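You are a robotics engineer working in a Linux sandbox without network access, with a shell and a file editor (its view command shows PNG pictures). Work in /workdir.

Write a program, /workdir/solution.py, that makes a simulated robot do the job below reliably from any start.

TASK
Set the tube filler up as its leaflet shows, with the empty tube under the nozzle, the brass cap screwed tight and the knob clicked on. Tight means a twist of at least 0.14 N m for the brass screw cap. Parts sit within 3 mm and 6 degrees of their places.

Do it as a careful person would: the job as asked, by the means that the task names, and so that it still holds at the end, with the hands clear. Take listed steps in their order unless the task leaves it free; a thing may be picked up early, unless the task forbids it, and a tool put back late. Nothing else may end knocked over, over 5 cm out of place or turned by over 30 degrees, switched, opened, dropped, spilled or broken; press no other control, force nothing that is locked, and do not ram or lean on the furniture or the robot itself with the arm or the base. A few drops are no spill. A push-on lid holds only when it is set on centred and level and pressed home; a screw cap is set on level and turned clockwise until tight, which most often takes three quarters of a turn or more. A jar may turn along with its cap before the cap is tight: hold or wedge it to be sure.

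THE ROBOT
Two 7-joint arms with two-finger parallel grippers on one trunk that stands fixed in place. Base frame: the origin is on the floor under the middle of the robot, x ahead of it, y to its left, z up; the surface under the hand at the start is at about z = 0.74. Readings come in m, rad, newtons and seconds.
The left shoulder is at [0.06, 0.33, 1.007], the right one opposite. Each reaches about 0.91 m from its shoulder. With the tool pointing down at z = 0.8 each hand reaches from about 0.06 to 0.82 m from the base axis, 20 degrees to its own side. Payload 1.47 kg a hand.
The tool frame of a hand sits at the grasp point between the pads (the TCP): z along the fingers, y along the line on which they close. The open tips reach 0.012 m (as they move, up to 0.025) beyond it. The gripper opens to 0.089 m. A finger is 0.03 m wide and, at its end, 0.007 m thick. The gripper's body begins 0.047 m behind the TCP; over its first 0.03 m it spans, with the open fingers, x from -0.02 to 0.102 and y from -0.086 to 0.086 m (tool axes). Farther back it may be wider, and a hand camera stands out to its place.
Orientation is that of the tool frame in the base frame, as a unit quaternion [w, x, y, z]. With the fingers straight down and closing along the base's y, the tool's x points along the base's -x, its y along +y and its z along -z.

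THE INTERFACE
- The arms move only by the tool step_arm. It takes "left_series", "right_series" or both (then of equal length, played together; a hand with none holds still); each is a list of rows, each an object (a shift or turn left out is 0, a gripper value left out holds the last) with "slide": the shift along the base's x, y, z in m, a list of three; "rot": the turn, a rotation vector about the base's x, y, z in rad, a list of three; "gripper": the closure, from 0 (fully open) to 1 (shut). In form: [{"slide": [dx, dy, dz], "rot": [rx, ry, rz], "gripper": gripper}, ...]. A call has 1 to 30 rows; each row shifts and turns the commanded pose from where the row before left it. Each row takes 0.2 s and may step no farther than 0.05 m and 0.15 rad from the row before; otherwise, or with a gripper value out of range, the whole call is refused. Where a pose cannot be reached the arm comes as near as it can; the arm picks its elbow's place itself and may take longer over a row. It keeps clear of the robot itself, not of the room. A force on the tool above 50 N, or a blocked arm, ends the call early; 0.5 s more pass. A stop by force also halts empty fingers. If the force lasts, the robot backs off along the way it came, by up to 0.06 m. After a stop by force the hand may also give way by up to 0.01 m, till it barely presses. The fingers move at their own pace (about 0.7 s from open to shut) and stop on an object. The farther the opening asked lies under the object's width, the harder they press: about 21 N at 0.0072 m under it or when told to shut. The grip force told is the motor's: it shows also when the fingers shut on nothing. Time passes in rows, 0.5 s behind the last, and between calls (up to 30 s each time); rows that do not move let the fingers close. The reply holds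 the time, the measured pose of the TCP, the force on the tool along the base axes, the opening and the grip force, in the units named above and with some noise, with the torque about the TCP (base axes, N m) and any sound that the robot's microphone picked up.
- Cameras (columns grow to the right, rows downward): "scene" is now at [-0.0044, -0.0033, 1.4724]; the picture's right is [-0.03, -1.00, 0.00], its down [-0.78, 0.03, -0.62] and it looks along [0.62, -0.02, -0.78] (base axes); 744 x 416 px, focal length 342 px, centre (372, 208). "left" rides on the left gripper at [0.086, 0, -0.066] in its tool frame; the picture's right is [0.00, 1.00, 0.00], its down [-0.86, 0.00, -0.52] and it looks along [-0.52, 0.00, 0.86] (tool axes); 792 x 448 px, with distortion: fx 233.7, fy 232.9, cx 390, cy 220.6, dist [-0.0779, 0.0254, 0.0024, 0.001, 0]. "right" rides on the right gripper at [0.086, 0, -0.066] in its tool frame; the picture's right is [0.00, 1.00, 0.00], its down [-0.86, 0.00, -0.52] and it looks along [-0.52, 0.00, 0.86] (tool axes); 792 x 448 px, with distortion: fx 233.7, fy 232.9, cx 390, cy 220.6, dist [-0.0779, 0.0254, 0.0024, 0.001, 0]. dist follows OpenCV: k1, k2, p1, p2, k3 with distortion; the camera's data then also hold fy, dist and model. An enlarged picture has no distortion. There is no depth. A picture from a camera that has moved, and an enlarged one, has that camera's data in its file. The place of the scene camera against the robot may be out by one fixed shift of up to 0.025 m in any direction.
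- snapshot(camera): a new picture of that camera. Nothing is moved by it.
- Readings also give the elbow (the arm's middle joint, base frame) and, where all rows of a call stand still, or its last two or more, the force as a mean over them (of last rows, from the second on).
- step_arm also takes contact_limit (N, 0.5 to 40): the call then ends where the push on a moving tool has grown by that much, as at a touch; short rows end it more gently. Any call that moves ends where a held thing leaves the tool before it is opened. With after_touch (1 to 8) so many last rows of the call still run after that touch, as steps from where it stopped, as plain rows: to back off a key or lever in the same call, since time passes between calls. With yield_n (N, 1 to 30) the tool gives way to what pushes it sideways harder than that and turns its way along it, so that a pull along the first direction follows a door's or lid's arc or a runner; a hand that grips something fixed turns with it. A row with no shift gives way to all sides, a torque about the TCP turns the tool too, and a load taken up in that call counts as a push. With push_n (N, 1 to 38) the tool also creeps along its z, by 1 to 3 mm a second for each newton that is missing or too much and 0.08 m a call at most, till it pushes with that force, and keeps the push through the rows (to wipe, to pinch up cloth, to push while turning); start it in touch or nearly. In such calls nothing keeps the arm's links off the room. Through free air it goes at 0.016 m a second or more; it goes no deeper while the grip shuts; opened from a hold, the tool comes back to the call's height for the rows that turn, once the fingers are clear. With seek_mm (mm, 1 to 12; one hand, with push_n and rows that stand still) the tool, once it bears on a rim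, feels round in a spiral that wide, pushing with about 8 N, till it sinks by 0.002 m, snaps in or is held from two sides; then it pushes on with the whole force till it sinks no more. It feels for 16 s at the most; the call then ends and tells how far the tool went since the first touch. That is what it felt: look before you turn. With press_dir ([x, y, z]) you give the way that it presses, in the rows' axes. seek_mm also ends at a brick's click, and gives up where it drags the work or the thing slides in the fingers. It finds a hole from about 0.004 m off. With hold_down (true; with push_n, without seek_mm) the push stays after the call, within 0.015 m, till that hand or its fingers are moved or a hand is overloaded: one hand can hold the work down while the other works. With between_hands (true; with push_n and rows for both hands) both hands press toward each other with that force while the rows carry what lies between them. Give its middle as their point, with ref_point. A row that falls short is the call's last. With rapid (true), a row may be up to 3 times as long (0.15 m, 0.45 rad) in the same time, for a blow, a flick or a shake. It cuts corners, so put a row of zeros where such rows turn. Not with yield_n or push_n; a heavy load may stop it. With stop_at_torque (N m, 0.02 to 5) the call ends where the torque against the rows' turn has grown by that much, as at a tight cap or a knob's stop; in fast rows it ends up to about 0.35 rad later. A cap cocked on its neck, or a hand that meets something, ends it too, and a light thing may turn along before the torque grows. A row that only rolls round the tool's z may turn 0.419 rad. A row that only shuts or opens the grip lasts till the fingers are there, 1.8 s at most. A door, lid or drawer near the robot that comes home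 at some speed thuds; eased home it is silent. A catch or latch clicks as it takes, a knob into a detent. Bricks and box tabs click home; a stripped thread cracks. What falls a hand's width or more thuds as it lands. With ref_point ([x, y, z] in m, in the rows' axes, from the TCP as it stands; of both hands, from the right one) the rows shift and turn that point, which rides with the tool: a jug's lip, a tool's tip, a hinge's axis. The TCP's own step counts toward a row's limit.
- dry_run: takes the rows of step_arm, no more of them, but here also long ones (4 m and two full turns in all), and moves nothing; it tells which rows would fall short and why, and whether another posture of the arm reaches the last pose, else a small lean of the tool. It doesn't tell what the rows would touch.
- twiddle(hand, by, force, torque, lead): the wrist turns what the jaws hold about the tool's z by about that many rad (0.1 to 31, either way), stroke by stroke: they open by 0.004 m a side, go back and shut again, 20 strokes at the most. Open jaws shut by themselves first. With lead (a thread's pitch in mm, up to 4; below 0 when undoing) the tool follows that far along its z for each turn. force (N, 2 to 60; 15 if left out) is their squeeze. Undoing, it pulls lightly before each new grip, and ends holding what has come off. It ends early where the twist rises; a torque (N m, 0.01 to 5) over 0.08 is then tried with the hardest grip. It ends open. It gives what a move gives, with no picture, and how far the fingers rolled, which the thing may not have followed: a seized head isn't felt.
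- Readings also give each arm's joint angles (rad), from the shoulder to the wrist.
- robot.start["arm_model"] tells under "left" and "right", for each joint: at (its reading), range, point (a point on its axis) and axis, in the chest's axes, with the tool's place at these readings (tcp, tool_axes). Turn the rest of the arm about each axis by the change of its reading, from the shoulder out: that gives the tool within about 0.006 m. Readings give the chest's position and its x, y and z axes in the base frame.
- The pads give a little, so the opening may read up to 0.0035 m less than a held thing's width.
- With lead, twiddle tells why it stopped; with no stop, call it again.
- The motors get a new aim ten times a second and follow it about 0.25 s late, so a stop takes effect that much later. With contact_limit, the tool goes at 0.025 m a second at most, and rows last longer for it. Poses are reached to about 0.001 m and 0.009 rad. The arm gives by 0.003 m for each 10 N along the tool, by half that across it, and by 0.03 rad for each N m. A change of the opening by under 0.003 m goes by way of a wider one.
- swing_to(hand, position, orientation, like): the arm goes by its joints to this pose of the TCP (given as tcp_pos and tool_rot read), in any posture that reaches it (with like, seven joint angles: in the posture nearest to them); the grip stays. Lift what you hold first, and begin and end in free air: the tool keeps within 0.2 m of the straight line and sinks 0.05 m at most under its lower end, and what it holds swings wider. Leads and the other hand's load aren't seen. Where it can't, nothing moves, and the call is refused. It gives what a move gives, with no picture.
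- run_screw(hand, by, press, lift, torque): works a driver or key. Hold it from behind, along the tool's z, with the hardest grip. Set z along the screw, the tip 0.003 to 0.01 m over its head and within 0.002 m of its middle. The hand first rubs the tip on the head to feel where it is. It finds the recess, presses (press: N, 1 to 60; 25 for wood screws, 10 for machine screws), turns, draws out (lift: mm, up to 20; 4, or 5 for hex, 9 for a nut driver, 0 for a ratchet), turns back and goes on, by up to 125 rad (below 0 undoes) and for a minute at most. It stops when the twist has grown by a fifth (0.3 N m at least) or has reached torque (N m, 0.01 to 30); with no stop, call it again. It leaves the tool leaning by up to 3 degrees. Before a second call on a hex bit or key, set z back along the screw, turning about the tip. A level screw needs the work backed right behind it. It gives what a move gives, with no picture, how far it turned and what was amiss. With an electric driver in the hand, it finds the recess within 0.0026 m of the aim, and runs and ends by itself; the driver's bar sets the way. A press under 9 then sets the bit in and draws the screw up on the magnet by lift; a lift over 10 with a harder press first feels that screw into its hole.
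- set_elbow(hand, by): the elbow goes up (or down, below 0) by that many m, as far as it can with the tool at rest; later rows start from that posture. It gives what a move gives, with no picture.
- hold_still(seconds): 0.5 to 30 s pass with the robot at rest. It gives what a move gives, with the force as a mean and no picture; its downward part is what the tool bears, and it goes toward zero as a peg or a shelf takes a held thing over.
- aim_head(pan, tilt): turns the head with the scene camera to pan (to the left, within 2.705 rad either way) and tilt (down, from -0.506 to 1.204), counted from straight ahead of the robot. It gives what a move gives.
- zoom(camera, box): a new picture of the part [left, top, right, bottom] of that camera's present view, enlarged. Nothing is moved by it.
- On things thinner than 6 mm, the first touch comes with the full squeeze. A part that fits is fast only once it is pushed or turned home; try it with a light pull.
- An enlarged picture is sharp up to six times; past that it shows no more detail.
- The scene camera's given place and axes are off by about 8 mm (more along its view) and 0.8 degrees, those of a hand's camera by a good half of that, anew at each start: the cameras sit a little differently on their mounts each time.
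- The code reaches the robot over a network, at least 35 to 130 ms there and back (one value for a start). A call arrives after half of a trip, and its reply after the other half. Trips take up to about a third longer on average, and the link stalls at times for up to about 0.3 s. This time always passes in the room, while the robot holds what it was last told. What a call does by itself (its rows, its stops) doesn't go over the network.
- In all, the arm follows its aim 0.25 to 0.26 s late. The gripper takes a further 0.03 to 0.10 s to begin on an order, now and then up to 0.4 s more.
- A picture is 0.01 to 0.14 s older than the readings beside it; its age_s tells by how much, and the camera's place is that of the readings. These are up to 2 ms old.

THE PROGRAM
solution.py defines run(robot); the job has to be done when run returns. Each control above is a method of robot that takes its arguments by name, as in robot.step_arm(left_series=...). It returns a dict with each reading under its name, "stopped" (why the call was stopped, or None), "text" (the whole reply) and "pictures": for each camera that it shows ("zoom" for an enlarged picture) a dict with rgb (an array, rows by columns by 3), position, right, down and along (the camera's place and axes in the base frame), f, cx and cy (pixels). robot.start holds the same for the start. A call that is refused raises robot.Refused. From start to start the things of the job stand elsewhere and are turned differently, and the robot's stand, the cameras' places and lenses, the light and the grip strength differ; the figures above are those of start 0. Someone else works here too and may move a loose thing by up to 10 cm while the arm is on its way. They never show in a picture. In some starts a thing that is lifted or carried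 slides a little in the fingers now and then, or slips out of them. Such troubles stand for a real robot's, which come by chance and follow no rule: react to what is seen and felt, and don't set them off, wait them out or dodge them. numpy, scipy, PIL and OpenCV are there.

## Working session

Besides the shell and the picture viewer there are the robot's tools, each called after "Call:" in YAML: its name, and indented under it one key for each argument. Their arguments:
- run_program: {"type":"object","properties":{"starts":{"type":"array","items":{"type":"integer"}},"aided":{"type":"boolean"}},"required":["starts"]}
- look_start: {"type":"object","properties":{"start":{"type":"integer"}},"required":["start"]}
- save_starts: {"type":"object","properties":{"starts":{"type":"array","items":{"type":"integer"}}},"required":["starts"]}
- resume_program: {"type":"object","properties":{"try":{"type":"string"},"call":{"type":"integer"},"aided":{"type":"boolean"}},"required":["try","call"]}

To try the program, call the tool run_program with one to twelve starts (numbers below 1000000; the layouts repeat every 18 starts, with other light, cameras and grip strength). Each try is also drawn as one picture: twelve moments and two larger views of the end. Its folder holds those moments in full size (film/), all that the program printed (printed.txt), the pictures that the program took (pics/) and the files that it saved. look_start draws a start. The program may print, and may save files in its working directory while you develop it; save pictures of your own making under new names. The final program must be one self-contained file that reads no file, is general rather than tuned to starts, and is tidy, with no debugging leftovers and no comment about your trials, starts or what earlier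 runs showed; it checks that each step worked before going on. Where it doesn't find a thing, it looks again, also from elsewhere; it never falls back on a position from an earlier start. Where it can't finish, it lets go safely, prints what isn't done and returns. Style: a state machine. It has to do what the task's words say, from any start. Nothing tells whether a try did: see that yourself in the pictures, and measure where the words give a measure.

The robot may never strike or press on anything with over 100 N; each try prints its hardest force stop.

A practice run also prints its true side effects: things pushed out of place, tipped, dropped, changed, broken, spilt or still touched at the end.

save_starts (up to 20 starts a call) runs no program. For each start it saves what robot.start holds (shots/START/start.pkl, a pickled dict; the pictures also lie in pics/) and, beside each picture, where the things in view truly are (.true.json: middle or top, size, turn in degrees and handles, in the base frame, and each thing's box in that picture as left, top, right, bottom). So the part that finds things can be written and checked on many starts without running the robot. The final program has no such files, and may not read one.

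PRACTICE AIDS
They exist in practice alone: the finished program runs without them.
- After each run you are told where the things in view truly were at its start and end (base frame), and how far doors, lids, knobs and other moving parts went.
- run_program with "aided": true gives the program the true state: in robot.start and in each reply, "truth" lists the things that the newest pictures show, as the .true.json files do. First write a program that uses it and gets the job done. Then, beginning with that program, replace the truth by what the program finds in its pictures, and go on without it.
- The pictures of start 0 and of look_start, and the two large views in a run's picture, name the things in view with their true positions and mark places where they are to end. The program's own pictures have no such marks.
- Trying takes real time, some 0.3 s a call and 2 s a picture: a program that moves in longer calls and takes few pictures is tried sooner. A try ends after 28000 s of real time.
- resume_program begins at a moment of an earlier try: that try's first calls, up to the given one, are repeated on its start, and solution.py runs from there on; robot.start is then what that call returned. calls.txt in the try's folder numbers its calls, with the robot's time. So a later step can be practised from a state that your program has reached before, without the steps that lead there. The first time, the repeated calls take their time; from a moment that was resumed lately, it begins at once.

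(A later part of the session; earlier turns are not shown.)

```bash
cd /workdir; cat src/d_plan.py
```

```text
# ---------------------------------------------------------------- planning

@dataclass
class Grasp:
    """held is the part's pose in the tool frame, and taken what that was when the fingers closed;
    opening is the gap between the fingers beforehand."""
    hand: str
    tool: tuple
    held: tuple
    opening: float
    merit: float
    kind: tuple = ()
    taken: tuple = ()


@dataclass
class Push:
    """The shut fingers go from the tool pose first to last, which moves the part at spot by shift."""
    hand: str
    first: tuple
    last: tuple
    spot: np.ndarray
    shift: np.ndarray
    merit: float


def holding(part, yaw, pitch, bite, aside=0.0):
    """The tool's pose in the part's frame; yaw and pitch count from a grip straight from above."""
    R = spin(yaw) @ turn([0, pitch, 0]) @ DOWN
    return UP * part.grip - R @ [aside, 0, finger_reach(part.width) - bite], R


def backed_off(tool):
    return shifted(tool, -tool[1][:, 2] * 0.05 + UP * 0.02)


def lean_cost(lean):
    return 14 * abs(lean) + 8 * lean ** 2


def posture_cost(q):
    return 4 * max(abs(q[6]) - 2.2, 0) + 4 * max(abs(q[4]) - 2.2, 0) + 5 * max(1.0 - q[3], 0) + 8 * max(0.6 - q[5], 0)


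UNMAPPED = np.vstack([lattice((0.3, 1.0), (MAPPED_WIDTH, 1.0), 0.025) * (1, side, 0) + UP * (TABLE_Z + 0.16)
                      for side in SIDE.values()])


class Room:
    """Where the things stand, and how much room that leaves for a hand."""

    def __init__(self, body):
        self.body = body
        self.where = {}
        self.clutter = np.zeros((0, 3))

    def seat(self, part):
        return shifted(self.where[BASE], UP * part.seat)

    def blockers(self, without=None):
        return [(thing.solids, pose) for thing, pose in self.where.items() if thing is not without]

    def cloud(self, without=None, near=None):
        """Points on all that a hand has to keep clear of; the bench beyond the map counts as filled."""
        things = [placed(thing.skin, pose) for thing, pose in self.where.items() if thing is not without]
        points = np.vstack([UNMAPPED, self.clutter, *things])
        return points if near is None else points[np.linalg.norm(points - near, axis=1) < 0.36]

    def above_table(self, tool, gap):
        """How far the finger tips, and the rest of the hand, are from the table."""
        return [(np.vstack([b.corners for b in blocks]) @ tool[1][2]).min() + tool[0][2] - TABLE_Z
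                for blocks in (fingers(gap), HAND_BODY + CAMERA_BODY)]

    def clearance(self, cloud, tool, gap, forearm=()):
        """The least distance of the hand from the cloud, up to 3 cm; -1 where it would meet the table."""
        tips, rest = self.above_table(tool, gap)
        if tips < 1.2 * MM or rest < 8 * MM:
            return -1
        x, y, z = tool[1].T @ (cloud - tool[0]).T
        near = (x > -0.09) & (x < 0.15) & (abs(y) < 0.12) & (z < 0.06)
        x, y, z, least = x[near], abs(y[near]), z[near], 0.03
        for block in fingers(gap)[:4] + HAND_BODY + CAMERA_BODY:
            low, high = block.low - least, block.high + least
            near = (z > low[2]) & (z < high[2]) & (x > low[0]) & (x < high[0]) & (y > low[1]) & (y < high[1])
            if near.any():
                least = min(least, block.distance(np.stack([x[near], y[near], z[near]], 1)).min())
        for centre in forearm:
            high = cloud[cloud[:, 2] > centre[2] - 0.09]
            least = min(least, centre[2] - TABLE_Z - 0.07, np.linalg.norm(high - centre, axis=1).min(initial=1) - 0.06)
        return least

    def leeway(self, hand, tool, cloud, load):
        """The clearance of the arm and its load (part, held) at a tool pose."""
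        arm = self.body.arms[hand]
        wrist_low = tool[0][2] - WRIST * tool[1][2, 2] < TABLE_Z + 0.3
        least = self.clearance(cloud, tool, self.body.gap(hand), arm.forearm(arm.solve(tool)) if wrist_low else ())
        if load:
            part, pose = load[0], compose(tool, load[1])
            points = placed(cloud, invert(pose))
            least = min(least, part.lowest(pose) - TABLE_Z,
                        part.box.distance(points[part.box.inside(points, 0.03)]).min(initial=1))
        return least

    def passage(self, hand, path, cloud, load):
        return min(self.leeway(hand, tool, cloud, load) for tool in stations(path))

    def lowered(self, hand, path, floor, cloud, load):
        """The path let down toward a floor as far as the things below allow, with one hump at the most."""
        poses, levels = stations(path), []
        for pose in poses:
            while pose[0][2] > floor + 0.01 and self.leeway(hand, shifted(pose, -UP * 0.015), cloud, load) > 0.025:
                pose = shifted(pose, -UP * 0.015)
            levels.append(pose[0][2])
        levels = ndimage.grey_dilation(levels, structure=-0.04 * np.maximum(abs(np.arange(-8, 9)) - 1, 0))
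        levels = np.minimum(np.maximum.accumulate(levels), np.maximum.accumulate(levels[::-1])[::-1])
        return through([shifted(pose, UP * min(z - pose[0][2], 0)) for pose, z in zip(poses, levels)])

    def raised(self, hand, pose, q, level):
        """The pose lifted to a level and drawn back as far as the reach asks, with its joint angles."""
        arm = self.body.arms[hand]
        back = unit((arm.shoulder - pose[0]) * (1, 1, 0))
        for by in np.arange(0, 0.2, 0.015):
            high = shifted(pose, UP * max(level - pose[0][2], 0) + back * by)
            joints = arm.solve_near(high, q)
            if joints is not None:
                return high, joints
        return pose, q

    def way(self, hand, goal, load=None):
        """Paths that lead straight up, across and straight down to the goal; and the room on them.

        A load is carried as low as the things on the bench allow."""
        arm, start = self.body.arms[hand], self.body.pose(hand)
        cloud, q_goal = self.cloud(), arm.solve(goal)
        if q_goal is None:
            raise Trouble(f"the aim is out of the {hand} hand's reach")
        at_ends = min(self.leeway(hand, end, cloud, load) for end in (start, goal))

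        def by_way_of(across):
            paths = [line(start, across(0)), across, line(across(1), goal)]
            rise, cross, sink = (self.passage(hand, path, cloud, load) for path in paths)
            return paths, min(cross, min(rise, sink) + max(0.015, 0.025 - at_ends))

        paths, room = None, 0
        for level in np.arange(max(start[0][2], goal[0][2]), 1.22, 0.03):
            q_up = self.raised(hand, start, self.body.joints(hand), level)[1]
            q_down = self.raised(hand, goal, q_goal, level)[1]
            higher = by_way_of(lambda t, a=q_up, b=q_down: arm.chain(a + (b - a) * t)[0])
            if higher[1] > room + 2 * MM:
                paths, room = higher
            if room > 0.022:
                break
        if not paths:
            raise Trouble(f"there is no clear way for the {hand} hand")
        if load:
            low = by_way_of(self.lowered(hand, paths[1], min(start[0][2], goal[0][2]), cloud, load))
            if low[1] > min(room - MM, 0.02):
                return low
        return paths, room

    def vantage(self, hand, target, distance, yaw, lean=0.0):
        """A tool pose whose camera faces the target, leaning outward as far as the reach asks; or None."""
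        arm, cloud = self.body.arms[hand], self.cloud()
        outward = np.cross(unit((target - arm.shoulder) * (1, 1, 0)), UP)
        for farther, more in product((0, 0.03, 0.06, 0.1, 0.15), (0, 0.15, 0.3, 0.45, 0.6)):
            R = turn(outward * (lean + more)) @ spin(yaw) @ DOWN
            tool = target - R @ (HAND_CAMERA[1][:, 2] * (distance + farther) + HAND_CAMERA[0]), R
            q = arm.solve(tool)
            if q is not None and self.clearance(cloud, tool, FULL_GAP, arm.forearm(q)) > 0.02:
                return tool
        return None

    def outlooks(self, points, distance, without=None):
        """Up to two (hand, tool pose) for near and unhidden views of these points from different sides."""
        target, found = points.mean(0), []
        for hand, yaw in product(SIDE, np.arange(0, 2 * np.pi, np.pi / 4)):
            tool = self.vantage(hand, target, distance, yaw)
            if tool is not None:
                eye = compose(tool, HAND_CAMERA)[0]
                behind = np.any([hidden(points, eye, *blocker, 0) for blocker in self.blockers(without)], axis=0)
                cost = behind.mean() + 3 * length(eye - target) + 0.2 * length(tool[0] - self.body.arms[hand].shoulder)
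                found.append((cost, hand, tool, unit(eye - target)))
        if not found:
            return []
        first = min(found, key=lambda f: f[0])
        second = min(found, key=lambda f: f[0] - min(angle_between(f[3], first[3]), 0.95) + 0.1 * (f[1] != first[1]))
        return [first[1:3], second[1:3]][:1 + (second is not first)]

    def approach(self, hand, part, relative, cloud):
        """The grasp at this tool pose in the part's frame, if the hand gets there."""
        arm, tool = self.body.arms[hand], compose(self.where[part], relative)
        over = backed_off(tool)
        if self.above_table(tool, part.width)[0] < 1.2 * MM:
            return None
        options = [(min(self.clearance(cloud, between(tool, over, t), part.width + spare) for t in (0, 0.3, 0.6, 1)),
                    spare) for spare in (0.018, 0.009)]
        room, spare = max(options, key=lambda o: min(o[0], 0.012) + 0.25 * o[1])
        q = arm.solve(tool) if room > 1.5 * MM else None
        high = None if q is None else arm.solve(over)
        if high is None or np.abs(high - q).max() > 0.9:
            return None
        if self.clearance(cloud, tool, part.width, arm.forearm(q)) < MM:
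            return None
        merit = ((min(room, 0.012) + 0.25 * spare) / MM - lean_cost(angle_between(tool[1][:, 2], -UP))
                 - posture_cost(q) - posture_cost(high) - 0.5 * abs(abs(q[6]) - 1.4)
                 - 3 * length(tool[0] - arm.shoulder))
        return Grasp(hand, tool, invert(relative), part.width + spare, merit)

    def grasps(self, part, lean):
        """The grasps of the part where it is that lean by so much (above 0: the camera is on the high side)."""
        pose = self.where[part]
        cloud, up, tilt = self.cloud(part, pose[0]), pose[1][2], tilt_of(pose)
        first = np.arctan2(up[1], up[0]) if np.sin(tilt) > 0.02 else -yaw_of(pose[1])
        for yaw in first + np.arange(0, 2 * np.pi, np.pi / 12) if part.round else (np.pi / 2, -np.pi / 2):
            if part.round and abs(np.sin(yaw - first) * np.sin(tilt)) > 0.55:
                continue
            pitch = wrap(np.arctan2(np.sin(tilt) * np.cos(yaw - first), np.cos(tilt)) + lean)
            asides = (0, 8 * MM, -8 * MM) if abs(np.sin(pitch)) + abs(lean) > 0.1 else (0,)
            for hand in SIDE:
                if self.body.arms[hand].solve(compose(pose, holding(part, yaw, pitch, 0))) is None:
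                    continue
                for bite, aside in product(part.bites, asides):
                    relative = holding(part, yaw, pitch, bite, aside)
                    palm = HAND_BODY[0].distance(placed(part.skin, invert(relative))).min()
                    grasp = self.approach(hand, part, relative, cloud) if palm > 4 * MM else None
                    if grasp:
                        grasp.merit += 0.9 * bite / MM - 0.15 * abs(aside) / MM
                        grasp.kind = hand, round(pitch, 2), bite, aside, 0 if part.round else yaw
                        yield grasp

    def placing(self, hand, part, held, goal, drop, any_turn):
        """The best (merit, pose of the part) for lowering it by drop onto the goal; or None."""
        arm, cloud = self.body.arms[hand], self.cloud(part, goal[0])
        across = compose(goal, invert(held))[1][:, 1]
        square = yaw_of(self.where[BASE][1]) - np.arctan2(across[1], across[0]) if any_turn else 0
        middle, best = part.middle(goal), None
        for angle in square + np.arange(0, 2 * np.pi, np.pi / 12 if any_turn else np.pi):
            pose = middle + spin(angle) @ (goal[0] - middle), spin(angle) @ goal[1]
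            tool = compose(pose, invert(held))
            room = min(self.clearance(cloud, tool, part.width) + 0.5 * MM,
                       self.clearance(cloud, tool, part.width + 0.012))
            q = arm.solve(tool) if room > 1.2 * MM else None
            high = None if q is None else arm.solve(shifted(tool, UP * drop))
            if high is None or np.abs(high - q).max() > 0.9:
                continue
            room = min(room, self.clearance(cloud, shifted(tool, UP * drop / 2), part.width + 0.012),
                       self.clearance(cloud, backed_off(tool), part.width + 0.012, arm.forearm(q)))
            eye = compose(tool, HAND_CAMERA)[0] + UP * drop
            unseen = hidden(placed(part.core, pose) + UP * drop, eye, POSTS, self.where[BASE], 3 * MM).mean()
            merit = (min(room, 0.008) / MM - lean_cost(angle_between(tool[1][:, 2], -UP)) - posture_cost(q)
                     - posture_cost(high) - 0.4 * abs(q[6] - self.body.joints(hand)[6]) - 12 * unseen)
            if room > 1.2 * MM and (best is None or merit > best[0]):
                best = merit, pose
        return best

    def fitting(self, hand, part, held):
        """The best (merit, pose of the part) for fitting it as it is held; or None."""
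        if angle_between(held[1][:, 2], -UP) > 1.3:
            return None
        return self.placing(hand, part, held, self.seat(part), part.entry - part.seat + HOVER, part.round)

    def staging(self, hand, part, held, tilts):
        """The best (merit, pose of the part) for resting it on a free spot, at the least of these tilts; or None."""
        spots = lattice((0.38, 0.58), (-0.3, 0.45), 0.04)
        cloud = self.cloud(part)[::3, :2]
        free = np.array([np.linalg.norm(cloud - spot[:2], axis=1).min() for spot in spots])
        appeal = np.minimum(free, 0.14) - 0.3 * np.linalg.norm(spots - (0.46, 0.12 * SIDE[hand], 0), axis=1)
        hinge = unit(held[1][1] * (1, 1, 0))
        for tilt in tilts:
            found = []
            for i, sign in product(np.argsort(-appeal)[:9:4], (1, -1) if np.sin(tilt) > 0.1 else (1,)):
                goal = shifted(part.resting(turn(hinge * sign * tilt), TABLE_Z), spots[i])
                tool = compose(goal, invert(held))
                if free[i] > part.radius + 0.04 and tool[1][2, 2] < -0.15:
                    found.append(self.placing(hand, part, held, goal, 0.03, True))
            if any(found):
                merit, pose = max(filter(None, found), key=lambda f: f[0])
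                return merit - 40 * tilt, pose
        return None

    def plan(self, part, failed, to_fit=True):
        """The best grasp for fitting the part, else for resting it more upright or more in the open; or None.

        failed lists the tool's rotations in grasps that did not work."""
        tilt = tilt_of(self.where[part])
        tilts = part.rests[part.rests < tilt + 0.9]
        leans = sorted(np.r_[-0.55, np.arange(-0.45, 1.4, 0.15)].round(2), key=abs)
        grasps = lru_cache(lambda lean: sorted(self.grasps(part, lean), key=lambda g: -g.merit))
        aims = [(lambda g: self.fitting(g.hand, part, g.held), 0.16 + tilt / 2)] * to_fit
        for onward, slack in aims + [(lambda g: self.staging(g.hand, part, g.held, tilts), 0.16 + tilt)]:
            best, outcomes, limit = (-np.inf, None), {}, np.inf
            for lean in leans:
                if abs(lean) > limit or best[0] > 17 + 0.9 * part.bites[0] / MM:
                    break
                for grasp in grasps(lean):
                    merit = grasp.merit - 6 * sum(max(1 - length(rotvec(grasp.tool[1].T @ R)), 0) for R in failed)
                    if merit + 8 > best[0] and grasp.kind not in outcomes:
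                        outcomes[grasp.kind] = onward(grasp)
                    if outcomes.get(grasp.kind) and merit + outcomes[grasp.kind][0] > best[0]:
                        best, limit = (merit + outcomes[grasp.kind][0], grasp), min(limit, abs(lean) + slack)
            if best[1]:
                return best[1]
        return None

    def slides(self, part):
        """For each way in which the part can slide more into the open: (merit, shift), the best first."""
        pose = self.where[part]
        cloud, skin, axis = self.cloud(part, pose[0]), placed(part.skin, pose), pose[1][:, 2]
        tree, rolls = cKDTree(cloud), length(axis[:2]) > 0.5
        heading = np.arctan2(axis[1], axis[0]) if rolls else yaw_of(pose[1])

        def jam(shift):
            return np.array([part.holds(self.clutter - shift, pose, 0).sum()] + [
                thing.holds(skin + shift, at, -2 * MM).sum() for thing, at in self.where.items() if thing is not part])

        found, at_first = [], jam(0)
        for angle in np.arange(0, 2 * np.pi, np.pi / 12):
            options = []
            for far in np.arange(0.01, 0.16, 0.01):
                shift = spin(heading + angle)[:, 0] * far
                if np.any(jam(shift) > at_first + 3) or skin[:, 0].min() + shift[0] < WORK_AREA[0][0] + 0.08:
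                    break
                room = min(tree.query(skin + shift)[0].min(), 0.025)
                options.append((room / MM - 40 * abs(far - 0.03) - 14 * rolls * abs(np.sin(angle)), shift))
            found += sorted(options, key=lambda o: -o[0])[:1]
        return sorted(found, key=lambda f: -f[0])

    def pushes(self, part, shift):
        """(merit, hand, first and last tool pose) for each way to push the part by this shift with shut fingers."""
        pose, ahead = self.where[part], unit(shift)
        cloud, skin, across = self.cloud(part, pose[0]), placed(part.skin, pose), np.cross(UP, ahead)
        middle = part.middle(pose) * (1, 1, 0) + UP * part.lowest(pose)
        back = ((middle - skin) @ ahead).max()
        leans = [0 * UP] + [by * axis for axis in (ahead, across) for by in (0.15, -0.15, 0.35, -0.35)]
        for quarter, lean, height, aside in product(range(4), leans, (5, 10, 15), range(-20, 21, 4)):
            R = turn(lean) @ spin(np.arctan2(ahead[1], ahead[0]) + quarter * np.pi / 2) @ DOWN
            behind = back + (0.016 if quarter % 2 else 0.019)
            first = middle - ahead * behind + (UP * height + across * aside) * MM - R[:, 2] * finger_reach(0), R
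            if min(self.clearance(points, first, 0) for points in (cloud, skin)) < 1.5 * MM:
                continue
            touch = next((by for by in np.arange(0, behind, 3 * MM)
                          if self.clearance(skin, shifted(first, ahead * by), 0) < -MM), None)
            if touch is None:
                continue
            last = shifted(first, ahead * touch + shift)
            way = stations(through([backed_off(first), first, last, backed_off(last)])) + [first, last]
            room = min(self.clearance(cloud, tool, 0) for tool in way)
            for hand in SIDE if room > MM else ():
                joints = [self.body.arms[hand].solve(tool) for tool in (backed_off(first), first, last)]
                if all(q is not None for q in joints) and np.ptp(joints, axis=0).max() < 0.9:
                    cost = lean_cost(length(lean)) + max(map(posture_cost, joints)) + 0.3 * (height + abs(aside))
                    yield min(room, 0.006) / MM - cost, hand, first, last

    def plan_push(self, part, tried):
        """The best push that brings the part into the open, unlike those tried from the same spot; or None."""
        best = None
        for gain, shift in self.slides(part):
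            gain -= 12 * sum(length(push.spot - self.where[part][0]) < 0.02 and unit(push.shift) @ unit(shift) > 0.85
                             for push in tried)
            if not best or gain + 5 > best.merit:
                for merit, hand, first, last in self.pushes(part, shift):
                    if not best or gain + merit > best.merit:
                        best = Push(hand, first, last, self.where[part][0], shift, gain + merit)
        return best

    def neighbours(self, part, among):
        """Those of these things that stand within a finger's room of the part, the nearest first."""
        tree = cKDTree(placed(part.skin, self.where[part]))
        gaps = {thing: tree.query(placed(thing.skin, self.where[thing]))[0].min()
                for thing in among if thing in self.where and thing is not part}
        return sorted((thing for thing in gaps if gaps[thing] < 0.04), key=gaps.get)

    def cap_grasps(self):
        """The best pair of grasps: a nearly level one to hold the barrel, and one from above to turn the cap."""
        yaws, pairs = np.arange(0, 2 * np.pi, np.pi / 12), []
        for holder, turner in (("left", "right"), ("right", "left")):
            near = self.cloud(BARREL, self.where[BARREL][0])
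            holds = [self.approach(holder, BARREL, holding(BARREL, yaw, 0.1 - np.pi / 2, 15 * MM, -6 * MM), near)
                     for yaw in yaws]
            holds = [g for g in holds if g and g.tool[1][0, 2] > -0.1 and g.tool[1][1, 2] * SIDE[holder] < -0.3]
            near = self.cloud(CAP, self.where[CAP][0])
            turns = [self.approach(turner, CAP, holding(CAP, yaw, 0, CAP.bites[0]), near) for yaw in yaws]
            if holds and any(turns):
                pairs.append([max(filter(None, grasps), key=lambda g: g.merit) for grasps in (holds, turns)])
        return max(pairs, key=lambda pair: pair[0].merit + pair[1].merit, default=None)
```

```bash
cd /workdir; sed -n 1,400p src/e_job.py
```

```text
# ---------------------------------------------------------------- the job

SEEN = 0.38
CLEARLY_SEEN = 0.52
GOOD_PUSH = 8
MAX_SETBACKS = 12


def parked(hand):
    return np.array([0.28, 0.52 * SIDE[hand], 1.02]), spin(SIDE[hand] * np.pi / 2) @ DOWN


def overlap(a, pose_a, b, pose_b):
    """Whether a good share of thing a would be inside thing b."""
    return b.holds(placed(a.core, pose_a), pose_b, 3 * MM).mean() > 0.3


def clashes(thing, pose, others):
    return any(overlap(thing, pose, *other) or overlap(*other, thing, pose)
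               for other in others if other[0] not in (thing, BATTENS))


class Job:
    """The state machine. Each state is a method that returns the next state, or None at the end."""

    def __init__(self, robot):
        self.body = Body(robot)
        self.room = Room(self.body)
        self.calibrated = {}
        self.bench_box = None
        self.earlier_view = None
        self.earlier_places = {}
        self.last_view = None
        self.fitted = []
        self.upset = set()
        self.cap_turned = 0.0
        self.cap_tight = False
        self.knob_clicked = False
        self.part = None
        self.in_the_way = None
        self.leads = None
        self.pushes = []
        self.grasp = None
        self.goal = None
        self.failed_grasps = []
        self.failed_state = None
        self.setbacks = Counter()

    def run(self):
        state = self.find_base
        while state:
            try:
                state = state()
            except Trouble as trouble:
                print(f"{state.__name__}: {trouble}")
                self.failed_state = state
                self.setbacks[self.part] += 1
                state = self.recover if self.setbacks[self.part] < MAX_SETBACKS else self.give_up

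    # ---- states: getting ready

    def find_base(self):
        for hand in SIDE:
            self.body.swing(hand, parked(hand))
        for pan, tilt in ((0, 0.92), (0.35, 0.92), (-0.35, 0.92), (0, 0.7), (0, 1.1)):
            self.body.aim_head(pan, tilt)
            corners = list(product((0.25, 0.88), (-0.42, 0.48), (TABLE_Z, TABLE_Z + 0.06)))
            self.bench_box = self.body.framing("scene", corners, 0)
            view = self.overview()
            found = search(view, BASE, BASE.stances(TABLE_Z, [0]), WORK_AREA, keep=2)
            if found and found[0][0] > 0.35:
                self.room.where[BASE] = found[0][1]
                self.locate(view, [RACK, *PARTS])
                return self.calibrate
        raise Trouble("the filler's base is not to be seen")

    def calibrate(self):
        """Finds how the cameras sit on their mounts, from pictures of the base."""
        body, room = self.body, self.room
        for hand in SIDE:
            if hand not in self.calibrated:
                self.calibrated[hand] = self.calibrate_hand(hand)
        left, right = self.calibrated.values()
        if length(left[0] - right[0]) > 1.5 * MM:
            self.calibrated = {}
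            raise Trouble("the hand cameras disagree on the base's place")
        base = room.where[BASE] = (left[0] + right[0]) / 2, right[1]
        view = self.overview()
        found = search(view, BASE, [(UP * TABLE_Z, base[1])], around(base[0], 0.07), keep=1)
        if not found or found[0][0] < 0.3:
            raise Trouble("the head camera does not show the base")
        body.mounts["scene"][:3] += (base[0] - found[0][1][0]) @ view.R
        view.remount(body.mounts["scene"])
        self.locate(view, [RACK, *PARTS])
        if YOKE in room.where:
            room.where[BATTENS] = shifted(room.where[YOKE], -UP * YOKE_STAND)
        self.earlier_view, self.earlier_places = view, dict(room.where)
        return self.choose

    # ---- states: finding and taking a part

    def choose(self):
        """Takes up the leaflet's next step."""
        if CAP in self.fitted and not self.cap_tight:
            return self.tighten
        part = self.in_the_way or next((p for p in PARTS if p not in self.fitted), None)
        if part is not self.part:
            self.part, self.failed_grasps = part, []
        return self.survey if part else self.finish

    def survey(self):
        """Looks whether the loose things still stand where they stood."""
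        room, view = self.room, self.overview()
        self.locate(view, [thing for thing in (RACK, *PARTS) if thing not in (TUBE, *self.fitted, *self.upset)
                           and not self.still_there(view, thing)])
        room.clutter = clutter(view, room.where)
        if self.part not in room.where:
            return self.look_for
        if self.part in self.upset:
            return self.study
        self.earlier_view, self.earlier_places = view, dict(room.where)
        return self.examine

    def examine(self):
        """Looks from above the planned grasp whether the part stands as expected."""
        body, room, part = self.body, self.room, self.part
        believed = room.where[part]
        grasp = self.best_grasp()
        if not grasp:
            return self.study
        body.grip(grasp.hand, grasp.opening)
        self.go(grasp.hand, backed_off(grasp.tool))
        pose = self.confirm(body.look(grasp.hand, placed(part.skin[::7], believed), 0.025), believed)
        if pose:
            room.where[part] = pose
            self.grasp = room.approach(grasp.hand, part, invert(grasp.held), room.cloud(part, pose[0]))
            return self.take if self.grasp else self.plan_grasp
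        self.locate(self.overview(), [RACK if part is TUBE else part])
        if length(room.where.setdefault(part, believed)[0] - believed[0]) > 0.015:
            self.setbacks[part] += 1
            return self.examine if self.setbacks[part] < MAX_SETBACKS else self.give_up
        return self.study

    def look_for(self):
        """Takes up the next place where the missing part may lie."""
        self.room.where.pop(self.part, None)
        self.leads = self.leads or self.likely_places()
        pose = next(self.leads, None)
        if pose is None:
            self.leads = None
            self.setbacks[self.part] += MAX_SETBACKS // 3
            raise Trouble(f"the {self.part.name} is nowhere to be seen")
        self.room.where[self.part] = pose
        return self.study

    def study(self):
        """Looks at the part from two sides, to tell how it lies."""
        body, room, part = self.body, self.room, self.part
        self.upset.add(part)
        believed, views = room.where[part], []
        points = placed(part.skin[::15], believed)
        for hand, tool in room.outlooks(points, 0.17, part):
            self.go(hand, tool)
            if body.gap(hand) < FULL_GAP - 5 * MM:
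                body.grip(hand, FULL_GAP)
            views.append(body.look(hand, points, 0.035))
        pose = self.recognise(views, believed) if views else None
        if pose is None:
            return self.look_for
        room.where[part], self.leads = pose, None
        room.clutter = clutter(self.last_view, room.where)
        if self.in_place(pose) and (part is not KNOB or self.knob_clicked):
            return self.accept
        return self.plan_grasp

    def plan_grasp(self):
        room, part = self.room, self.part
        self.grasp = self.best_grasp()
        if not self.grasp:
            bulky = clutter(self.last_view, room.where, 2500)
            room.clutter = bulky[np.linalg.norm(bulky - part.middle(room.where[part]), axis=1) > 0.06]
            self.grasp = self.best_grasp()
        return self.take if self.grasp else self.make_room

    def make_room(self):
        """Where the fingers cannot get round the part: picks a push for it, or a loose neighbour to set aside."""
        room, part = self.room, self.part
        self.setbacks[part] += 1
        if part is not self.in_the_way and self.setbacks[part] < MAX_SETBACKS:
            push = room.plan_push(part, self.pushes)
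            if not push or push.merit < GOOD_PUSH:
                loose = room.neighbours(part, [p for p in PARTS if p not in self.fitted and p not in self.upset])
                self.in_the_way = next((p for p in loose if room.plan(p, [], to_fit=False)), None)
                if self.in_the_way:
                    return self.choose
            if push:
                self.pushes.append(push)
                return self.push_free
        self.setbacks[part] += 2
        raise Trouble(f"there is no way to get at the {part.name}")

    def push_free(self):
        """Pushes the part into the open with the shut fingers."""
        body, room, part, push = self.body, self.room, self.part, self.pushes[-1]
        hand, over = push.hand, backed_off(push.first)
        body.grip(hand, 0)
        self.go(hand, over)
        if body.feel(hand, between(push.first, over, 0.4), 4) or body.feel(hand, push.first, 4):
            raise Trouble(f"something is in the way behind the {part.name}")
        body.feel(hand, push.last, 8)
        share = max(1 - body.miss(hand, push.last) / length(push.shift), 0)
        room.where[part] = shifted(room.where[part], push.shift * share)
        body.feel(hand, backed_off(shifted(body.pose(hand), -unit(push.shift) * 3 * MM)), 8)
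        self.let_go(hand)
        return self.study

    def take(self):
        """Grasps the part and lifts it clear of what it stands on or in."""
        body, room, part, grasp = self.body, self.room, self.part, self.grasp
        self.failed_grasps.append(grasp.tool[1])
        self.reach_round(part, grasp)
        self.upset.add(part)
        body.grip(grasp.hand, part.width - SQUEEZE)
        body.rest()
        if not body.grips(grasp.hand, part):
            raise Trouble(f"the fingers did not close on the {part.name}")
        self.failed_grasps.pop()
        self.knob_clicked = False
        tool, pose = body.pose(grasp.hand), room.where.pop(part)
        held = compose(invert(tool), pose)
        grasp.taken = grasp.held = shifted(held, placed(UP * part.grip, held) * (0, -1, 0))
        grasp.tool = tool
        body.carried[grasp.hand] = part
        on_filler = length((pose[0] - room.where[BASE][0])[:2]) < 0.015
        rise = max(TABLE_Z + part.entry + 0.01 - pose[0][2], 0.01) if on_filler else 0.04
        if body.feel(grasp.hand, room.raised(grasp.hand, tool, body.joints(grasp.hand), tool[0][2] + rise)[0], 15):
            self.failed_grasps.append(tool[1])
            raise Trouble(f"the {part.name} does not come free")
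        return self.put_aside if part is self.in_the_way else self.carry

    # ---- states: fitting a part

    def carry(self):
        """Brings the part over its place, and looks how it sits in the fingers."""
        room, part, grasp = self.room, self.part, self.grasp
        for _ in range(3):
            fitting = room.fitting(grasp.hand, part, grasp.held)
            if not fitting:
                return self.put_aside
            over = shifted(fitting[1], UP * (part.entry - part.seat + HOVER))
            self.go(grasp.hand, compose(over, invert(grasp.held)))
            before = grasp.held
            self.goal = shifted(fitting[1], self.sight())
            if length(grasp.held[1] - before[1]) < 0.08:
                return self.insert
        raise Trouble(f"the {part.name} keeps turning in the fingers")

    def insert(self):
        """Lowers the part till it rests in its place; where it does not go in, feels round for the opening."""
        body, part, hand = self.body, self.part, self.grasp.hand
        body.heard = ""
        for radius in (1.6 * MM, 3 * MM):
            aim = self.goal
            beside = [shifted(aim, spin(k * np.pi / 3) @ (radius, 0, 0)) for k in range(6)]
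            if self.probe(aim) or self.seek(radius) or any(self.probe(goal) for goal in beside):
                return self.press_on if part is KNOB else self.release
            body.feel(hand, self.tool_at(part.entry - part.seat + HOVER), 15)
            self.goal = shifted((self.room.seat(part)[0], aim[1]), self.sight())
        self.failed_grasps.append(self.grasp.tool[1])
        raise Trouble(f"the {part.name} does not go into its place")

    def press_on(self):
        """Makes sure of the knob: by its click, or else by the piston coming along on a light pull."""
        body, hand = self.body, self.grasp.hand
        for force in (8, 16, 25):
            if not body.clicked():
                body.rows(hand, [{}] * 8, push_n=force, press_dir=[0, 0, -1])
            if body.clicked():
                self.knob_clicked = True
            else:
                body.feel(hand, self.tool_at(0.008), 10)
                fast = body.weight(hand) > 0.7
                self.knob_clicked = self.lower() and fast
            if self.knob_clicked:
                return self.release
        raise Trouble("the knob does not click on")

    def release(self):
        """Lets go, and looks whether the part stays in its place."""
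        body, room, part, hand = self.body, self.room, self.part, self.grasp.hand
        room.where[part] = self.goal
        self.let_go(hand)
        view = body.look(hand, placed(part.skin[::7], self.goal), 0.02)
        others = room.blockers(part)
        pose = settle([view], part, self.goal, [2 * MM] * 3 + [0.02, 0.02, 0.02 * (not part.round)], 2 * MM, others)
        return self.accept if score(view, part, pose, others) > 0.3 and self.in_place(pose) else self.study

    def accept(self):
        self.room.where[self.part] = self.room.seat(self.part)
        self.fitted.append(self.part)
        self.park_both()
        return self.choose

    def put_aside(self):
        """Rests the part on a free spot, as upright as this grasp allows, or else where it was; to take it anew."""
        body, room, part, grasp = self.body, self.room, self.part, self.grasp
        staging = room.staging(grasp.hand, part, grasp.held, part.rests)
        goal = staging[1] if staging else compose(grasp.tool, grasp.taken)
        self.go(grasp.hand, compose(shifted(goal, UP * 0.03), invert(grasp.held)))
        self.sight()
        body.feel(grasp.hand, compose(shifted(goal, -UP * 0.01), invert(grasp.held)), 3)
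        room.where[part] = compose(body.pose(grasp.hand), grasp.held)
        self.let_go(grasp.hand)
        if part is self.in_the_way:
            self.in_the_way = None
            return self.choose
        self.setbacks[part] += 1
        return self.study if self.setbacks[part] < MAX_SETBACKS else self.give_up

    def tighten(self):
        """Screws the cap tight while the other hand keeps the barrel from turning along."""
        body, room = self.body, self.room
        self.fitted.remove(CAP)
        pair = room.cap_grasps()
        if not pair:
            raise Trouble("the hands cannot both get at the barrel and the cap")
        hold, screw = pair
        self.reach_round(BARREL, hold, look=False)
        body.grip(hold.hand, BARREL.width - SQUEEZE)
        body.rest()
        if not body.grips(hold.hand, BARREL):
            raise Trouble("the fingers did not close on the barrel")
        self.reach_round(CAP, screw, look=False)
        stops = 0
        for _ in range(7):
            reply = body.call("twiddle", hand=screw.hand, by=5.0, force=20, torque=CAP_TORQUE, lead=THREAD_PITCH_MM)
            self.cap_turned += reply["fingers rolled"]
            stops = stops + 1 if "torque asked" in (reply["stopped"] or "") else 0
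            if stops == 2:
                break
        view = body.look(screw.hand, placed(CAP.skin[::7], room.where[CAP]), 0.012)
        halfway = shifted(room.where[BASE], UP * (CAP_TIGHT + CAP.seat) / 2)
        seen = settle([view], CAP, halfway, [MM, MM, 3 * MM, 0, 0, 0], 3 * MM, room.blockers(CAP))
        sunk = room.seat(CAP)[0][2] - seen[0][2]
        room.where[CAP] = shifted(room.seat(CAP), -UP * sunk)
        fed = self.cap_turned / (2 * np.pi) * THREAD_PITCH_MM * MM
        self.cap_tight = stops == 2 and (sunk + fed) / 2 > 0.6 * (CAP.seat - CAP_TIGHT)
        if stops == 2 and not self.cap_tight:
            body.call("twiddle", hand=screw.hand, by=-self.cap_turned - 0.5, force=30, lead=-THREAD_PITCH_MM)
        for hand in (screw.hand, hold.hand):
            self.let_go(hand)
            self.park(hand)
        if not self.cap_tight:
            self.cap_turned = 0.0
            raise Trouble("the cap did not come tight on its seat")
        self.fitted.append(CAP)
        return self.choose

    # ---- states: ending

    def recover(self):
        """Gets the hands empty and clear, to go on from there."""
        if self.failed_state in (self.study, self.look_for):
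            self.room.where.pop(self.part, None)
        if self.body.carried and self.failed_state not in (self.take, self.put_aside, self.recover):
            return self.put_aside
        if BASE not in self.room.where:
            return self.find_base
        self.in_the_way = None
        for hand in self.steepest_first():
            self.clear(hand)
        return self.choose if self.part else self.calibrate

    def give_up(self):
        for hand in self.steepest_first():
            try:
                self.clear(hand)
            except Trouble as trouble:
                print(f"clearing the {hand} hand: {trouble}")
        undone = [f"fitting the {part.name}" for part in PARTS if part not in self.fitted]
        print("Not done:", ", ".join(undone + ["tightening the cap"] * (not self.cap_tight)))

    def finish(self):
        print("Done: all parts are fitted, the cap is tight and the knob is clicked on.")

    # ---- seeing things

    def overview(self):
        """A picture of the bench from the head camera, with the arms out of the way."""
        self.park_both()
        self.last_view = self.body.zoom("scene", self.bench_box)
        return self.last_view

    def calibrate_hand(self, hand):
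        """Sets the hand camera's mount from three views of the base; returns the base's pose."""
        body, room = self.body, self.room
        body.mounts[hand] = np.zeros(6)
        views, sightings = [], []
```

```bash
cd /workdir; sed -n 400,770p src/e_job.py
```

```text
        views, sightings = [], []
        for yaw, lean in ((0.3, 0), (1.9, 0.3), (3.1, 0), (1.1, 0.15), (2.5, 0.15), (-0.6, 0)):
            base = room.where[BASE]
            tool = room.vantage(hand, base[0] + UP * 0.04, 0.225, SIDE[hand] * yaw, lean) if len(views) < 3 else None
            if tool is None:
                continue
            self.go(hand, tool)
            view = body.look(hand, placed(BASE.skin[::20], base), 0.02 if views or self.calibrated else 0.04)
            stances = [(UP * (TABLE_Z + dz), base[1] @ spin(angle))
                       for angle in (-0.04, 0, 0.04) for dz in np.linspace(-0.024, 0.024, 9)]
            poses = [settle([view], BASE, pose, [3 * MM] * 3 + [0.01] * 3, 4 * MM)
                     for _, pose in search(view, BASE, stances, around(base[0], 0.05), keep=2)]
            pose = max(poses, key=lambda p: score(view, BASE, p), default=None)
            if pose and score(view, BASE, pose) > CLEARLY_SEEN:
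                views.append(view)
                sightings.append(pose[0])
                room.where[BASE] = pose[0] * (1, 1, 0) + UP * TABLE_Z, spin(yaw_of(pose[1]))
        if len(views) < 3:
            raise Trouble(f"the {hand} camera shows too little of the base")
        rows = np.vstack([np.c_[-view.R, np.eye(3)[:, :2]] for view in views])
        rough = np.linalg.lstsq(rows, np.ravel(sightings - UP * TABLE_Z), rcond=None)[0]

        def scene(x):
            for view in views:
                view.remount(x[:6])
            return [(view, BASE, (np.r_[x[6:8], TABLE_Z], spin(x[8])), ()) for view in views]

        x = fit(scene, np.r_[rough[:3], 0, 0, 0, rough[3:], yaw_of(room.where[BASE][1])],
                [3 * MM] * 3 + [0.01] * 3 + [3 * MM, 3 * MM, 0.02], [8, 6, 5, 4, 3, 3, 2, 2, 1.5, 1.5])
        if min(score(*item) for item in scene(x)) < CLEARLY_SEEN:
            raise Trouble(f"the {hand} camera's views of the base do not agree")
        body.mounts[hand] = x[:6]
        return scene(x)[0][2]

    def may_be_at(self, view, thing, pose):
        """Whether the thing stood about there earlier, or the head camera sees a change or nothing of the place."""
        earlier = self.earlier_places.get(thing)
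        if earlier is None or length(thing.middle(pose) - thing.middle(earlier)) < 0.03:
            return True
        points = placed(thing.core, pose)
        changed = view.sample(view.changed_since(self.earlier_view), view.project(points)[None])[0] > 0
        return np.mean(changed | view.blocked(points, self.room.blockers(thing))) > 0.4

    def locate(self, view, things):
        """Finds these things standing upright, so that no two claim the same spot."""
        room, options = self.room, {}
        for thing in things:
            room.where.pop(thing, None)
        for thing in things:
            if thing is not TUBE:
                stances = thing.stances(TABLE_Z + YOKE_STAND * (thing is YOKE), [0])
                others = [(t, pose) for t, pose in room.where.items() if t is not TUBE]
                options[thing] = [f for f in search(view, thing, stances, WORK_AREA, blockers=room.blockers())
                                  if f[0] > SEEN and not clashes(thing, f[1], others)
                                  and self.may_be_at(view, thing, f[1])]
        best = 0, {}
        clearest_first = sorted(options, key=lambda thing: -sum(f[0] for f in options[thing][:1]))
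        for order in (list(options), list(options)[::-1], clearest_first):
            total, chosen = 0, {}
            for thing in order:
                for fit_score, pose in options[thing]:
                    if not clashes(thing, pose, chosen.items()):
                        total, chosen[thing] = total + fit_score, pose
                        break
            best = max(best, (total, chosen), key=lambda b: b[0])
        room.where.update(best[1])
        if RACK in best[1] and TUBE not in self.upset:
            room.where[TUBE] = compose(room.where[RACK], TUBE_IN_RACK)

    def still_there(self, view, thing):
        """Whether the picture shows the thing where it stood, or cannot tell."""
        if thing not in self.room.where:
            return False
        pose, others = self.room.where[thing], self.room.blockers(thing)
        if view.blocked(placed(thing.skin[::15], pose), others).mean() > 0.4:
            return True
        return scores(view, thing, pose, lattice(*around((0, 0), 9 * MM), MM), MM, others).max() > 0.33

    def matches(self, view, areas, least):
        """Poses of the part that fit this picture, however it lies, the best first."""
        room, part = self.room, self.part
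        others, seat, tilts = room.blockers(), room.seat(part), {0, *part.rests}
        places = [(area, 0) for area in areas]
        for thing, level in ((BASE, YOKE_STAND), (BATTENS, YOKE_STAND), (YOKE, YOKE.seat + YOKE.height)):
            if thing in room.where and (thing is not YOKE or YOKE in self.fitted):
                places.append((around(room.where[thing][0], 0.06), level))
        found = [f for area, level in places
                 for f in search(view, part, part.stances(TABLE_Z + level, tilts), area, blockers=others)
                 if not clashes(part, f[1], room.where.items())]
        found.append((scores(view, part, seat, lattice(*around((0, 0), 3 * MM), MM), MM, others).max() + 0.1, seat))
        return [pose for fit_score, pose in sorted(found, key=lambda f: -f[0])
                if fit_score > least and self.may_be_at(self.last_view, part, pose)]

    def changes(self, view):
        """The spots where the picture has changed, but for the part's earlier place; the largest first."""
        vacated = view.covered_by([item for item in self.earlier_places.items() if item[0] is self.part])
        _, _, stats, middles = cv2.connectedComponentsWithStats(view.changed_since(self.earlier_view) * (1 - vacated))
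        sizes = stats[:, cv2.CC_STAT_AREA]
        spots = view.on_plane(middles[[i for i in np.argsort(-sizes) if i and sizes[i] > 120]], TABLE_Z + 0.015)
        clear_of_arms = spots[:, 0] > 0.2 + 0.2 * abs(spots[:, 1])
        return list(spots[clear_of_arms] * (1, 1, 0))

    def hints(self):
        """Poses where the part may lie: first by the head camera, then from close by all over the bench."""
        body, room, part = self.body, self.room, self.part
        view = self.overview()
        spots = self.changes(view)[:3]
        earlier = self.earlier_places.get(part)
        areas = [around(spot, 0.05) for spot in spots] + [around(earlier[0], 0.06) if earlier else WORK_AREA]
        poses = self.matches(view, areas, 0.25)
        yield from poses[:2] + [shifted(part.resting(np.eye(3), TABLE_Z), spot) for spot in spots] + poses[2:4]
        behind = room.where[BASE][0] * (1, 1, 0) + (0.1, 0, 0)
        for spot in [behind, *sorted(lattice((0.32, 0.72), (-0.5, 0.5), 0.2), key=lambda s: length(s - behind))]:
            points = lattice(*around(spot, 0.1), 0.05) + UP * TABLE_Z
            for hand, tool in room.outlooks(points, 0.26)[:1]:
                self.go(hand, tool)
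                yield from self.matches(body.look(hand, points, 0.05), [around(spot, 0.14)], SEEN)[:1]

    def likely_places(self):
        """The hints, without those at a spot that has been tried."""
        tried = []
        for pose in self.hints():
            middle = self.part.middle(pose)
            if all(length(middle - earlier) > 0.02 for earlier in tried):
                tried.append(middle)
                yield pose

    def confirm(self, view, believed):
        """The part's pose from a close view if it stands upright about where it is believed; else None."""
        part, others = self.part, self.room.blockers(self.part)
        stance = shifted(believed, believed[0] * (-1, -1, 0))
        for fit_score, pose in search(view, part, [stance], around(believed[0], 0.02), 1, 2 * MM, others):
            free = settle([view], part, pose, [3 * MM] * 3 + [0.1, 0.1, 0], 3 * MM, others)
            free_score = score(view, part, free, others)
            if tilt_of(free) > 0.08 or abs(free[0][2] - pose[0][2]) > 5 * MM:
                return pose if fit_score > max(CLEARLY_SEEN, free_score - 0.05) else None
            if max(fit_score, free_score) > 0.45:
                return pose
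        return None

    def recognise(self, views, believed):
        """The part's pose, however it lies, from close views of the place where it is believed; or None."""
        room, part = self.room, self.part
        others, middle, level = room.blockers(part), part.middle(believed), part.lowest(believed)

        def rated(pose):
            each = [score(view, part, pose, others) for view in views]
            possible = self.in_place(pose) or part.lowest(pose) > TABLE_Z - 3 * MM and not clashes(
                part, pose, [other for other in room.where.items() if other[0] is not RACK or tilt_of(pose) > 0.1])
            return possible * (np.mean(each) + max(each) + min(each)) / 3, pose

        def refined(pose):
            return self.squared(views, settle(views, part, pose, [3 * MM] * 3 + [0.15] * 3, 3 * MM, others), others)

        found = [rated(refined(believed))]
        levels = [level] + [z for z in (TABLE_Z, TABLE_Z + YOKE_STAND) if abs(z - level) > 4 * MM]
        slants = np.radians((25, 50, 70, 110, 130, 155) if part.round else (20, 45, 90))
        for tilts, enough in (({0, *part.rests}, 0.68), (slants, CLEARLY_SEEN + 0.05)):
            for (i, view), z in product(enumerate(views), levels):
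                if max(f[0] for f in found) > enough:
                    break
                for _, pose in search(view, part, part.stances(z, tilts), around(middle, 0.04), 3, 2 * MM, others):
                    depths = unit(part.middle(pose) - view.eye) * np.arange(-0.03, 0.031, 0.002)[:, None]
                    deeper = depths[scores(views[i - 1], part, pose, depths, 3 * MM, others).argmax()]
                    found.append(rated(refined(shifted(pose, deeper * (len(views) > 1)))))
        top = max(f[0] for f in found)
        if top < (0.3 if self.in_place(believed) and self.in_place(max(found, key=lambda f: f[0])[1]) else SEEN):
            return None
        poses = [pose for rating, pose in found if rating > 0.85 * top]
        if part in (SOCKET, CAP):
            poses += [part.upended(pose) for pose in poses]
        pose = max(poses, key=lambda p: sum(evidence(view, part, p, others) for view in views))
        if part is BARREL:
            return max(pose, part.upended(pose), key=lambda p: max(thread_shows(view, p, others) for view in views))
        return part.upended(pose) if part is YOKE and tilt_of(pose) > np.pi / 2 else pose

    def squared(self, views, pose, others):
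        """The pose set exactly on the resting tilt and the level that it is close to, if there are such."""
        part, axis = self.part, pose[1][:, 2]
        tilt = min((0, *part.rests), key=lambda t: abs(t - tilt_of(pose)))
        if abs(tilt - tilt_of(pose)) > 0.045:
            return pose
        if part.round:
            yaw = np.arctan2(axis[1], axis[0]) if np.sin(tilt) > 0.1 else 0
        else:
            yaw = yaw_of(pose[1])
        R = spin(yaw) @ turn([0, tilt, 0])
        pose = part.middle(pose) - R[:, 2] * part.height / 2, R
        levels = TABLE_Z + np.array([0, YOKE_STAND, TUBE_IN_RACK[0][2] * (part is TUBE)])
        drop = min(levels - part.lowest(pose), key=abs)
        level = abs(drop) < 1.5 * MM
        turns = not part.round or np.sin(tilt) > 0.1
        return settle(views, part, shifted(pose, UP * drop * level),
                      [2 * MM, 2 * MM, 2 * MM * (not level), 0, 0, 0.05 * turns], 1.5 * MM, others)

    def in_place(self, pose):
        seat = self.room.seat(self.part)
        off = pose[0] - seat[0]
        askew = 0 if self.part.round else abs(np.sin(yaw_of(pose[1]) - yaw_of(seat[1])))
        return length(off[:2]) < 2.6 * MM and -6 * MM < off[2] < 2.6 * MM and max(tilt_of(pose), askew) < 0.07

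    def held_pose(self, view, tool, may_turn):
        """The held part's pose in this view; it counts as having slid or turned only if that fits clearly better."""
        part, grasp, others = self.part, self.grasp, self.room.blockers()

        def rated(pose, depth, turning, handicap):
            spread = [2 * MM, 0.7 * MM, depth, 0.005, turning, 0.005]
            pose = settle([view], part, pose, spread, 1.5 * MM, others, tool[1])
            return score(view, part, pose, others) - handicap, pose

        known = compose(tool, grasp.held)
        found = [rated(known, 0, 0.02 * may_turn, 0)]
        drops = -UP * np.arange(-6, 20)[:, None] * MM
        for pose in (known, compose(tool, grasp.taken)):
            slid = shifted(pose, drops[scores(view, part, pose, drops, 1.5 * MM, others).argmax()])
            found.append(rated(slid, 2 * MM, 0.02 * may_turn, 0.04))
        if may_turn and max(f[0] for f in found) < CLEARLY_SEEN:
            slides = lattice(*around((0, 0), 0.015), 1.5 * MM)[:, [0, 2, 1]] @ tool[1].T
            pinch = placed(UP * part.grip, known)
            for angle in np.arange(-1.2, 1.21, 0.12):
                R = turn(tool[1][:, 1] * angle)
                turned = pinch + R @ (known[0] - pinch), R @ known[1]
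                slid = shifted(turned, slides[scores(view, part, turned, slides, 1.5 * MM, others).argmax()])
                found.append(rated(slid, 3 * MM, 0.04, 0.1 + 0.1 * abs(angle)))
        rating, pose = max(found, key=lambda f: f[0])
        return pose if rating > 0.3 else known

    def sight(self, may_turn=True):
        """Measures how the part sits in the fingers; returns where the filler shows, off its known place."""
        body, room, part, grasp = self.body, self.room, self.part, self.grasp
        body.rest()
        tool = body.pose(grasp.hand)
        pose, seat = compose(tool, grasp.held), room.seat(part)
        at_filler = length((pose[0] - seat[0])[:2]) < 0.02
        points = [placed(part.skin[::7], pose)] + [seat[0] + lattice(*around((0, 0), 0.025), 0.05)] * at_filler
        view = body.look(grasp.hand, np.vstack(points), 0.012)
        pose = self.held_pose(view, tool, may_turn)
        grasp.held = compose(invert(tool), pose)
        if not at_filler:
            return np.zeros(3)

        def scene(shift):
            return [(view, thing, shifted(room.where[thing], shift), [(part.solids, pose)] + room.blockers(thing))
                    for thing in (BASE, *self.fitted)]

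        return fit(scene, np.zeros(3), [0.7 * MM] * 3, [6, 4, 3, 2, 1.5]) * (1, 1, 0)

    # ---- moving things

    def best_grasp(self):
        return self.room.plan(self.part, self.failed_grasps, to_fit=self.part is not self.in_the_way)

    def go(self, hand, tool):
        """Takes the hand to a pose, with the other one out of the way unless it holds the barrel."""
        body = self.body
        for other in SIDE:
            if other != hand and not body.squeezes(other):
                self.park(other)
        load = (body.carried[hand], self.grasp.held) if hand in body.carried else None
        if body.miss(hand, tool) < 0.015:
            body.move(hand, tool)
        else:
            body.travel(hand, *self.room.way(hand, tool, load))

    def park(self, hand):
        body = self.body
        if body.miss(hand, parked(hand)) > 0.02:
            body.travel(hand, *self.room.way(hand, parked(hand)))
            if np.abs(body.joints(hand) - body.arms[hand].solve(parked(hand))).max() > 0.25:
                body.swing(hand, parked(hand))

    def park_both(self):
        for hand in SIDE:
            self.park(hand)

    def reach_round(self, part, grasp, look=True):
        """Brings the open fingers round the part, and centres them on it as seen from there."""
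        body, room, hand = self.body, self.room, grasp.hand
        if abs(body.gap(hand) - grasp.opening) > 2 * MM:
            body.grip(hand, grasp.opening)
        self.go(hand, backed_off(grasp.tool))
        if body.feel(hand, between(grasp.tool, backed_off(grasp.tool), 0.4), 4) or body.feel(hand, grasp.tool, 4):
            raise Trouble(f"something is in the way at the {part.name}")
        if look:
            before, others = room.where[part], room.blockers(part)
            view = body.look(hand, placed(part.skin[::7], before), 0.01)
            turns = not part.round or np.sin(tilt_of(before)) > 0.1
            pose = settle([view], part, before, [2 * MM, 2 * MM, 0, 0, 0, 0.03 * turns], 2 * MM, others)
            if score(view, part, pose, others) < 0.25:
                raise Trouble(f"the {part.name} is not between the fingers")
            room.where[part] = pose
            grasp.tool = compose(pose, invert(grasp.held))
        if body.miss(hand, grasp.tool) > 0.6 * MM:
            body.feel(hand, grasp.tool, 4)

    def tool_at(self, height):
        """The tool's pose that holds the part so high above its place."""
        return compose(shifted(self.goal, UP * height), invert(self.grasp.held))

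    def height(self):
        """How high the held part is above its place."""
        return compose(self.body.pose(self.grasp.hand), self.grasp.held)[0][2] - self.goal[0][2]

    def probe(self, goal):
        """Tries the part at this goal, from just above the opening."""
        self.goal = goal
        self.body.feel(self.grasp.hand, self.tool_at(self.part.entry - self.part.seat + 0.004), 8)
        return self.lower()

    def seek(self, radius):
        """Lets the part slide round on what it rests on, and lowers it again."""
        self.body.rows(self.grasp.hand, [{}] * 10, push_n=8, seek_mm=radius / MM, press_dir=[0, 0, -1])
        return self.lower()

    def lower(self):
        """Lowers the part for as long as it goes on sinking; tells whether it then rests in its place."""
        limit, touched = 5, False
        for _ in range(10):
            before = self.height()
            aim = before - 0.025 if before > 0.03 else -0.008
            touched = self.body.feel(self.grasp.hand, self.tool_at(aim), limit)
            if self.height() < (1.5 * MM if touched else -6 * MM) or touched and self.height() > before - 0.7 * MM:
                break
            limit = 7 if touched else limit
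        if not -5 * MM < self.height() < self.part.ledge / 2:
            self.sight(may_turn=False)
        return touched and -5 * MM < self.height() < self.part.ledge / 2

    def let_go(self, hand):
        """Opens the fingers and draws them back."""
        body = self.body
        if body.squeezes(hand) or hand in body.carried:
            body.grip(hand, min(body.gap(hand) + 0.012, FULL_GAP))
        body.expect_free(hand, body.glide(hand, backed_off(body.pose(hand)), 0.01))

    def steepest_first(self):
        return sorted(SIDE, key=lambda hand: self.body.pose(hand)[1][2, 2])

    def clear(self, hand):
        """Lowers what the hand holds straight down till it touches, lets go and parks the hand."""
        body = self.body
        if hand in body.carried:
            tool = body.pose(hand)
            body.feel(hand, shifted(tool, UP * (TABLE_Z - tool[0][2])), 4)
            self.room.where[self.part] = compose(body.pose(hand), self.grasp.held)
        if body.miss(hand, parked(hand)) > 0.02:
            self.let_go(hand)
            self.unwind(hand)
            self.park(hand)

    def unwind(self, hand):
        """Turns joints that are at the ends of their ranges back, as far as there is room."""
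        body, arm = self.body, self.body.arms[hand]
        q = body.joints(hand)
        back = (q < arm.range[:, 0] + 0.25).astype(float) - (q > arm.range[:, 1] - 0.25)
        for angle in (1.2, 0.6, 0.3) if back.any() else ():
            path = through([arm.chain(q + back * by)[0] for by in np.linspace(0, angle, 7)])
            if self.room.passage(hand, path, self.room.cloud(), None) > 0.012:
                body.follow(hand, path, contact_limit=4)
                return


def run(robot):
    Job(robot).run()
```

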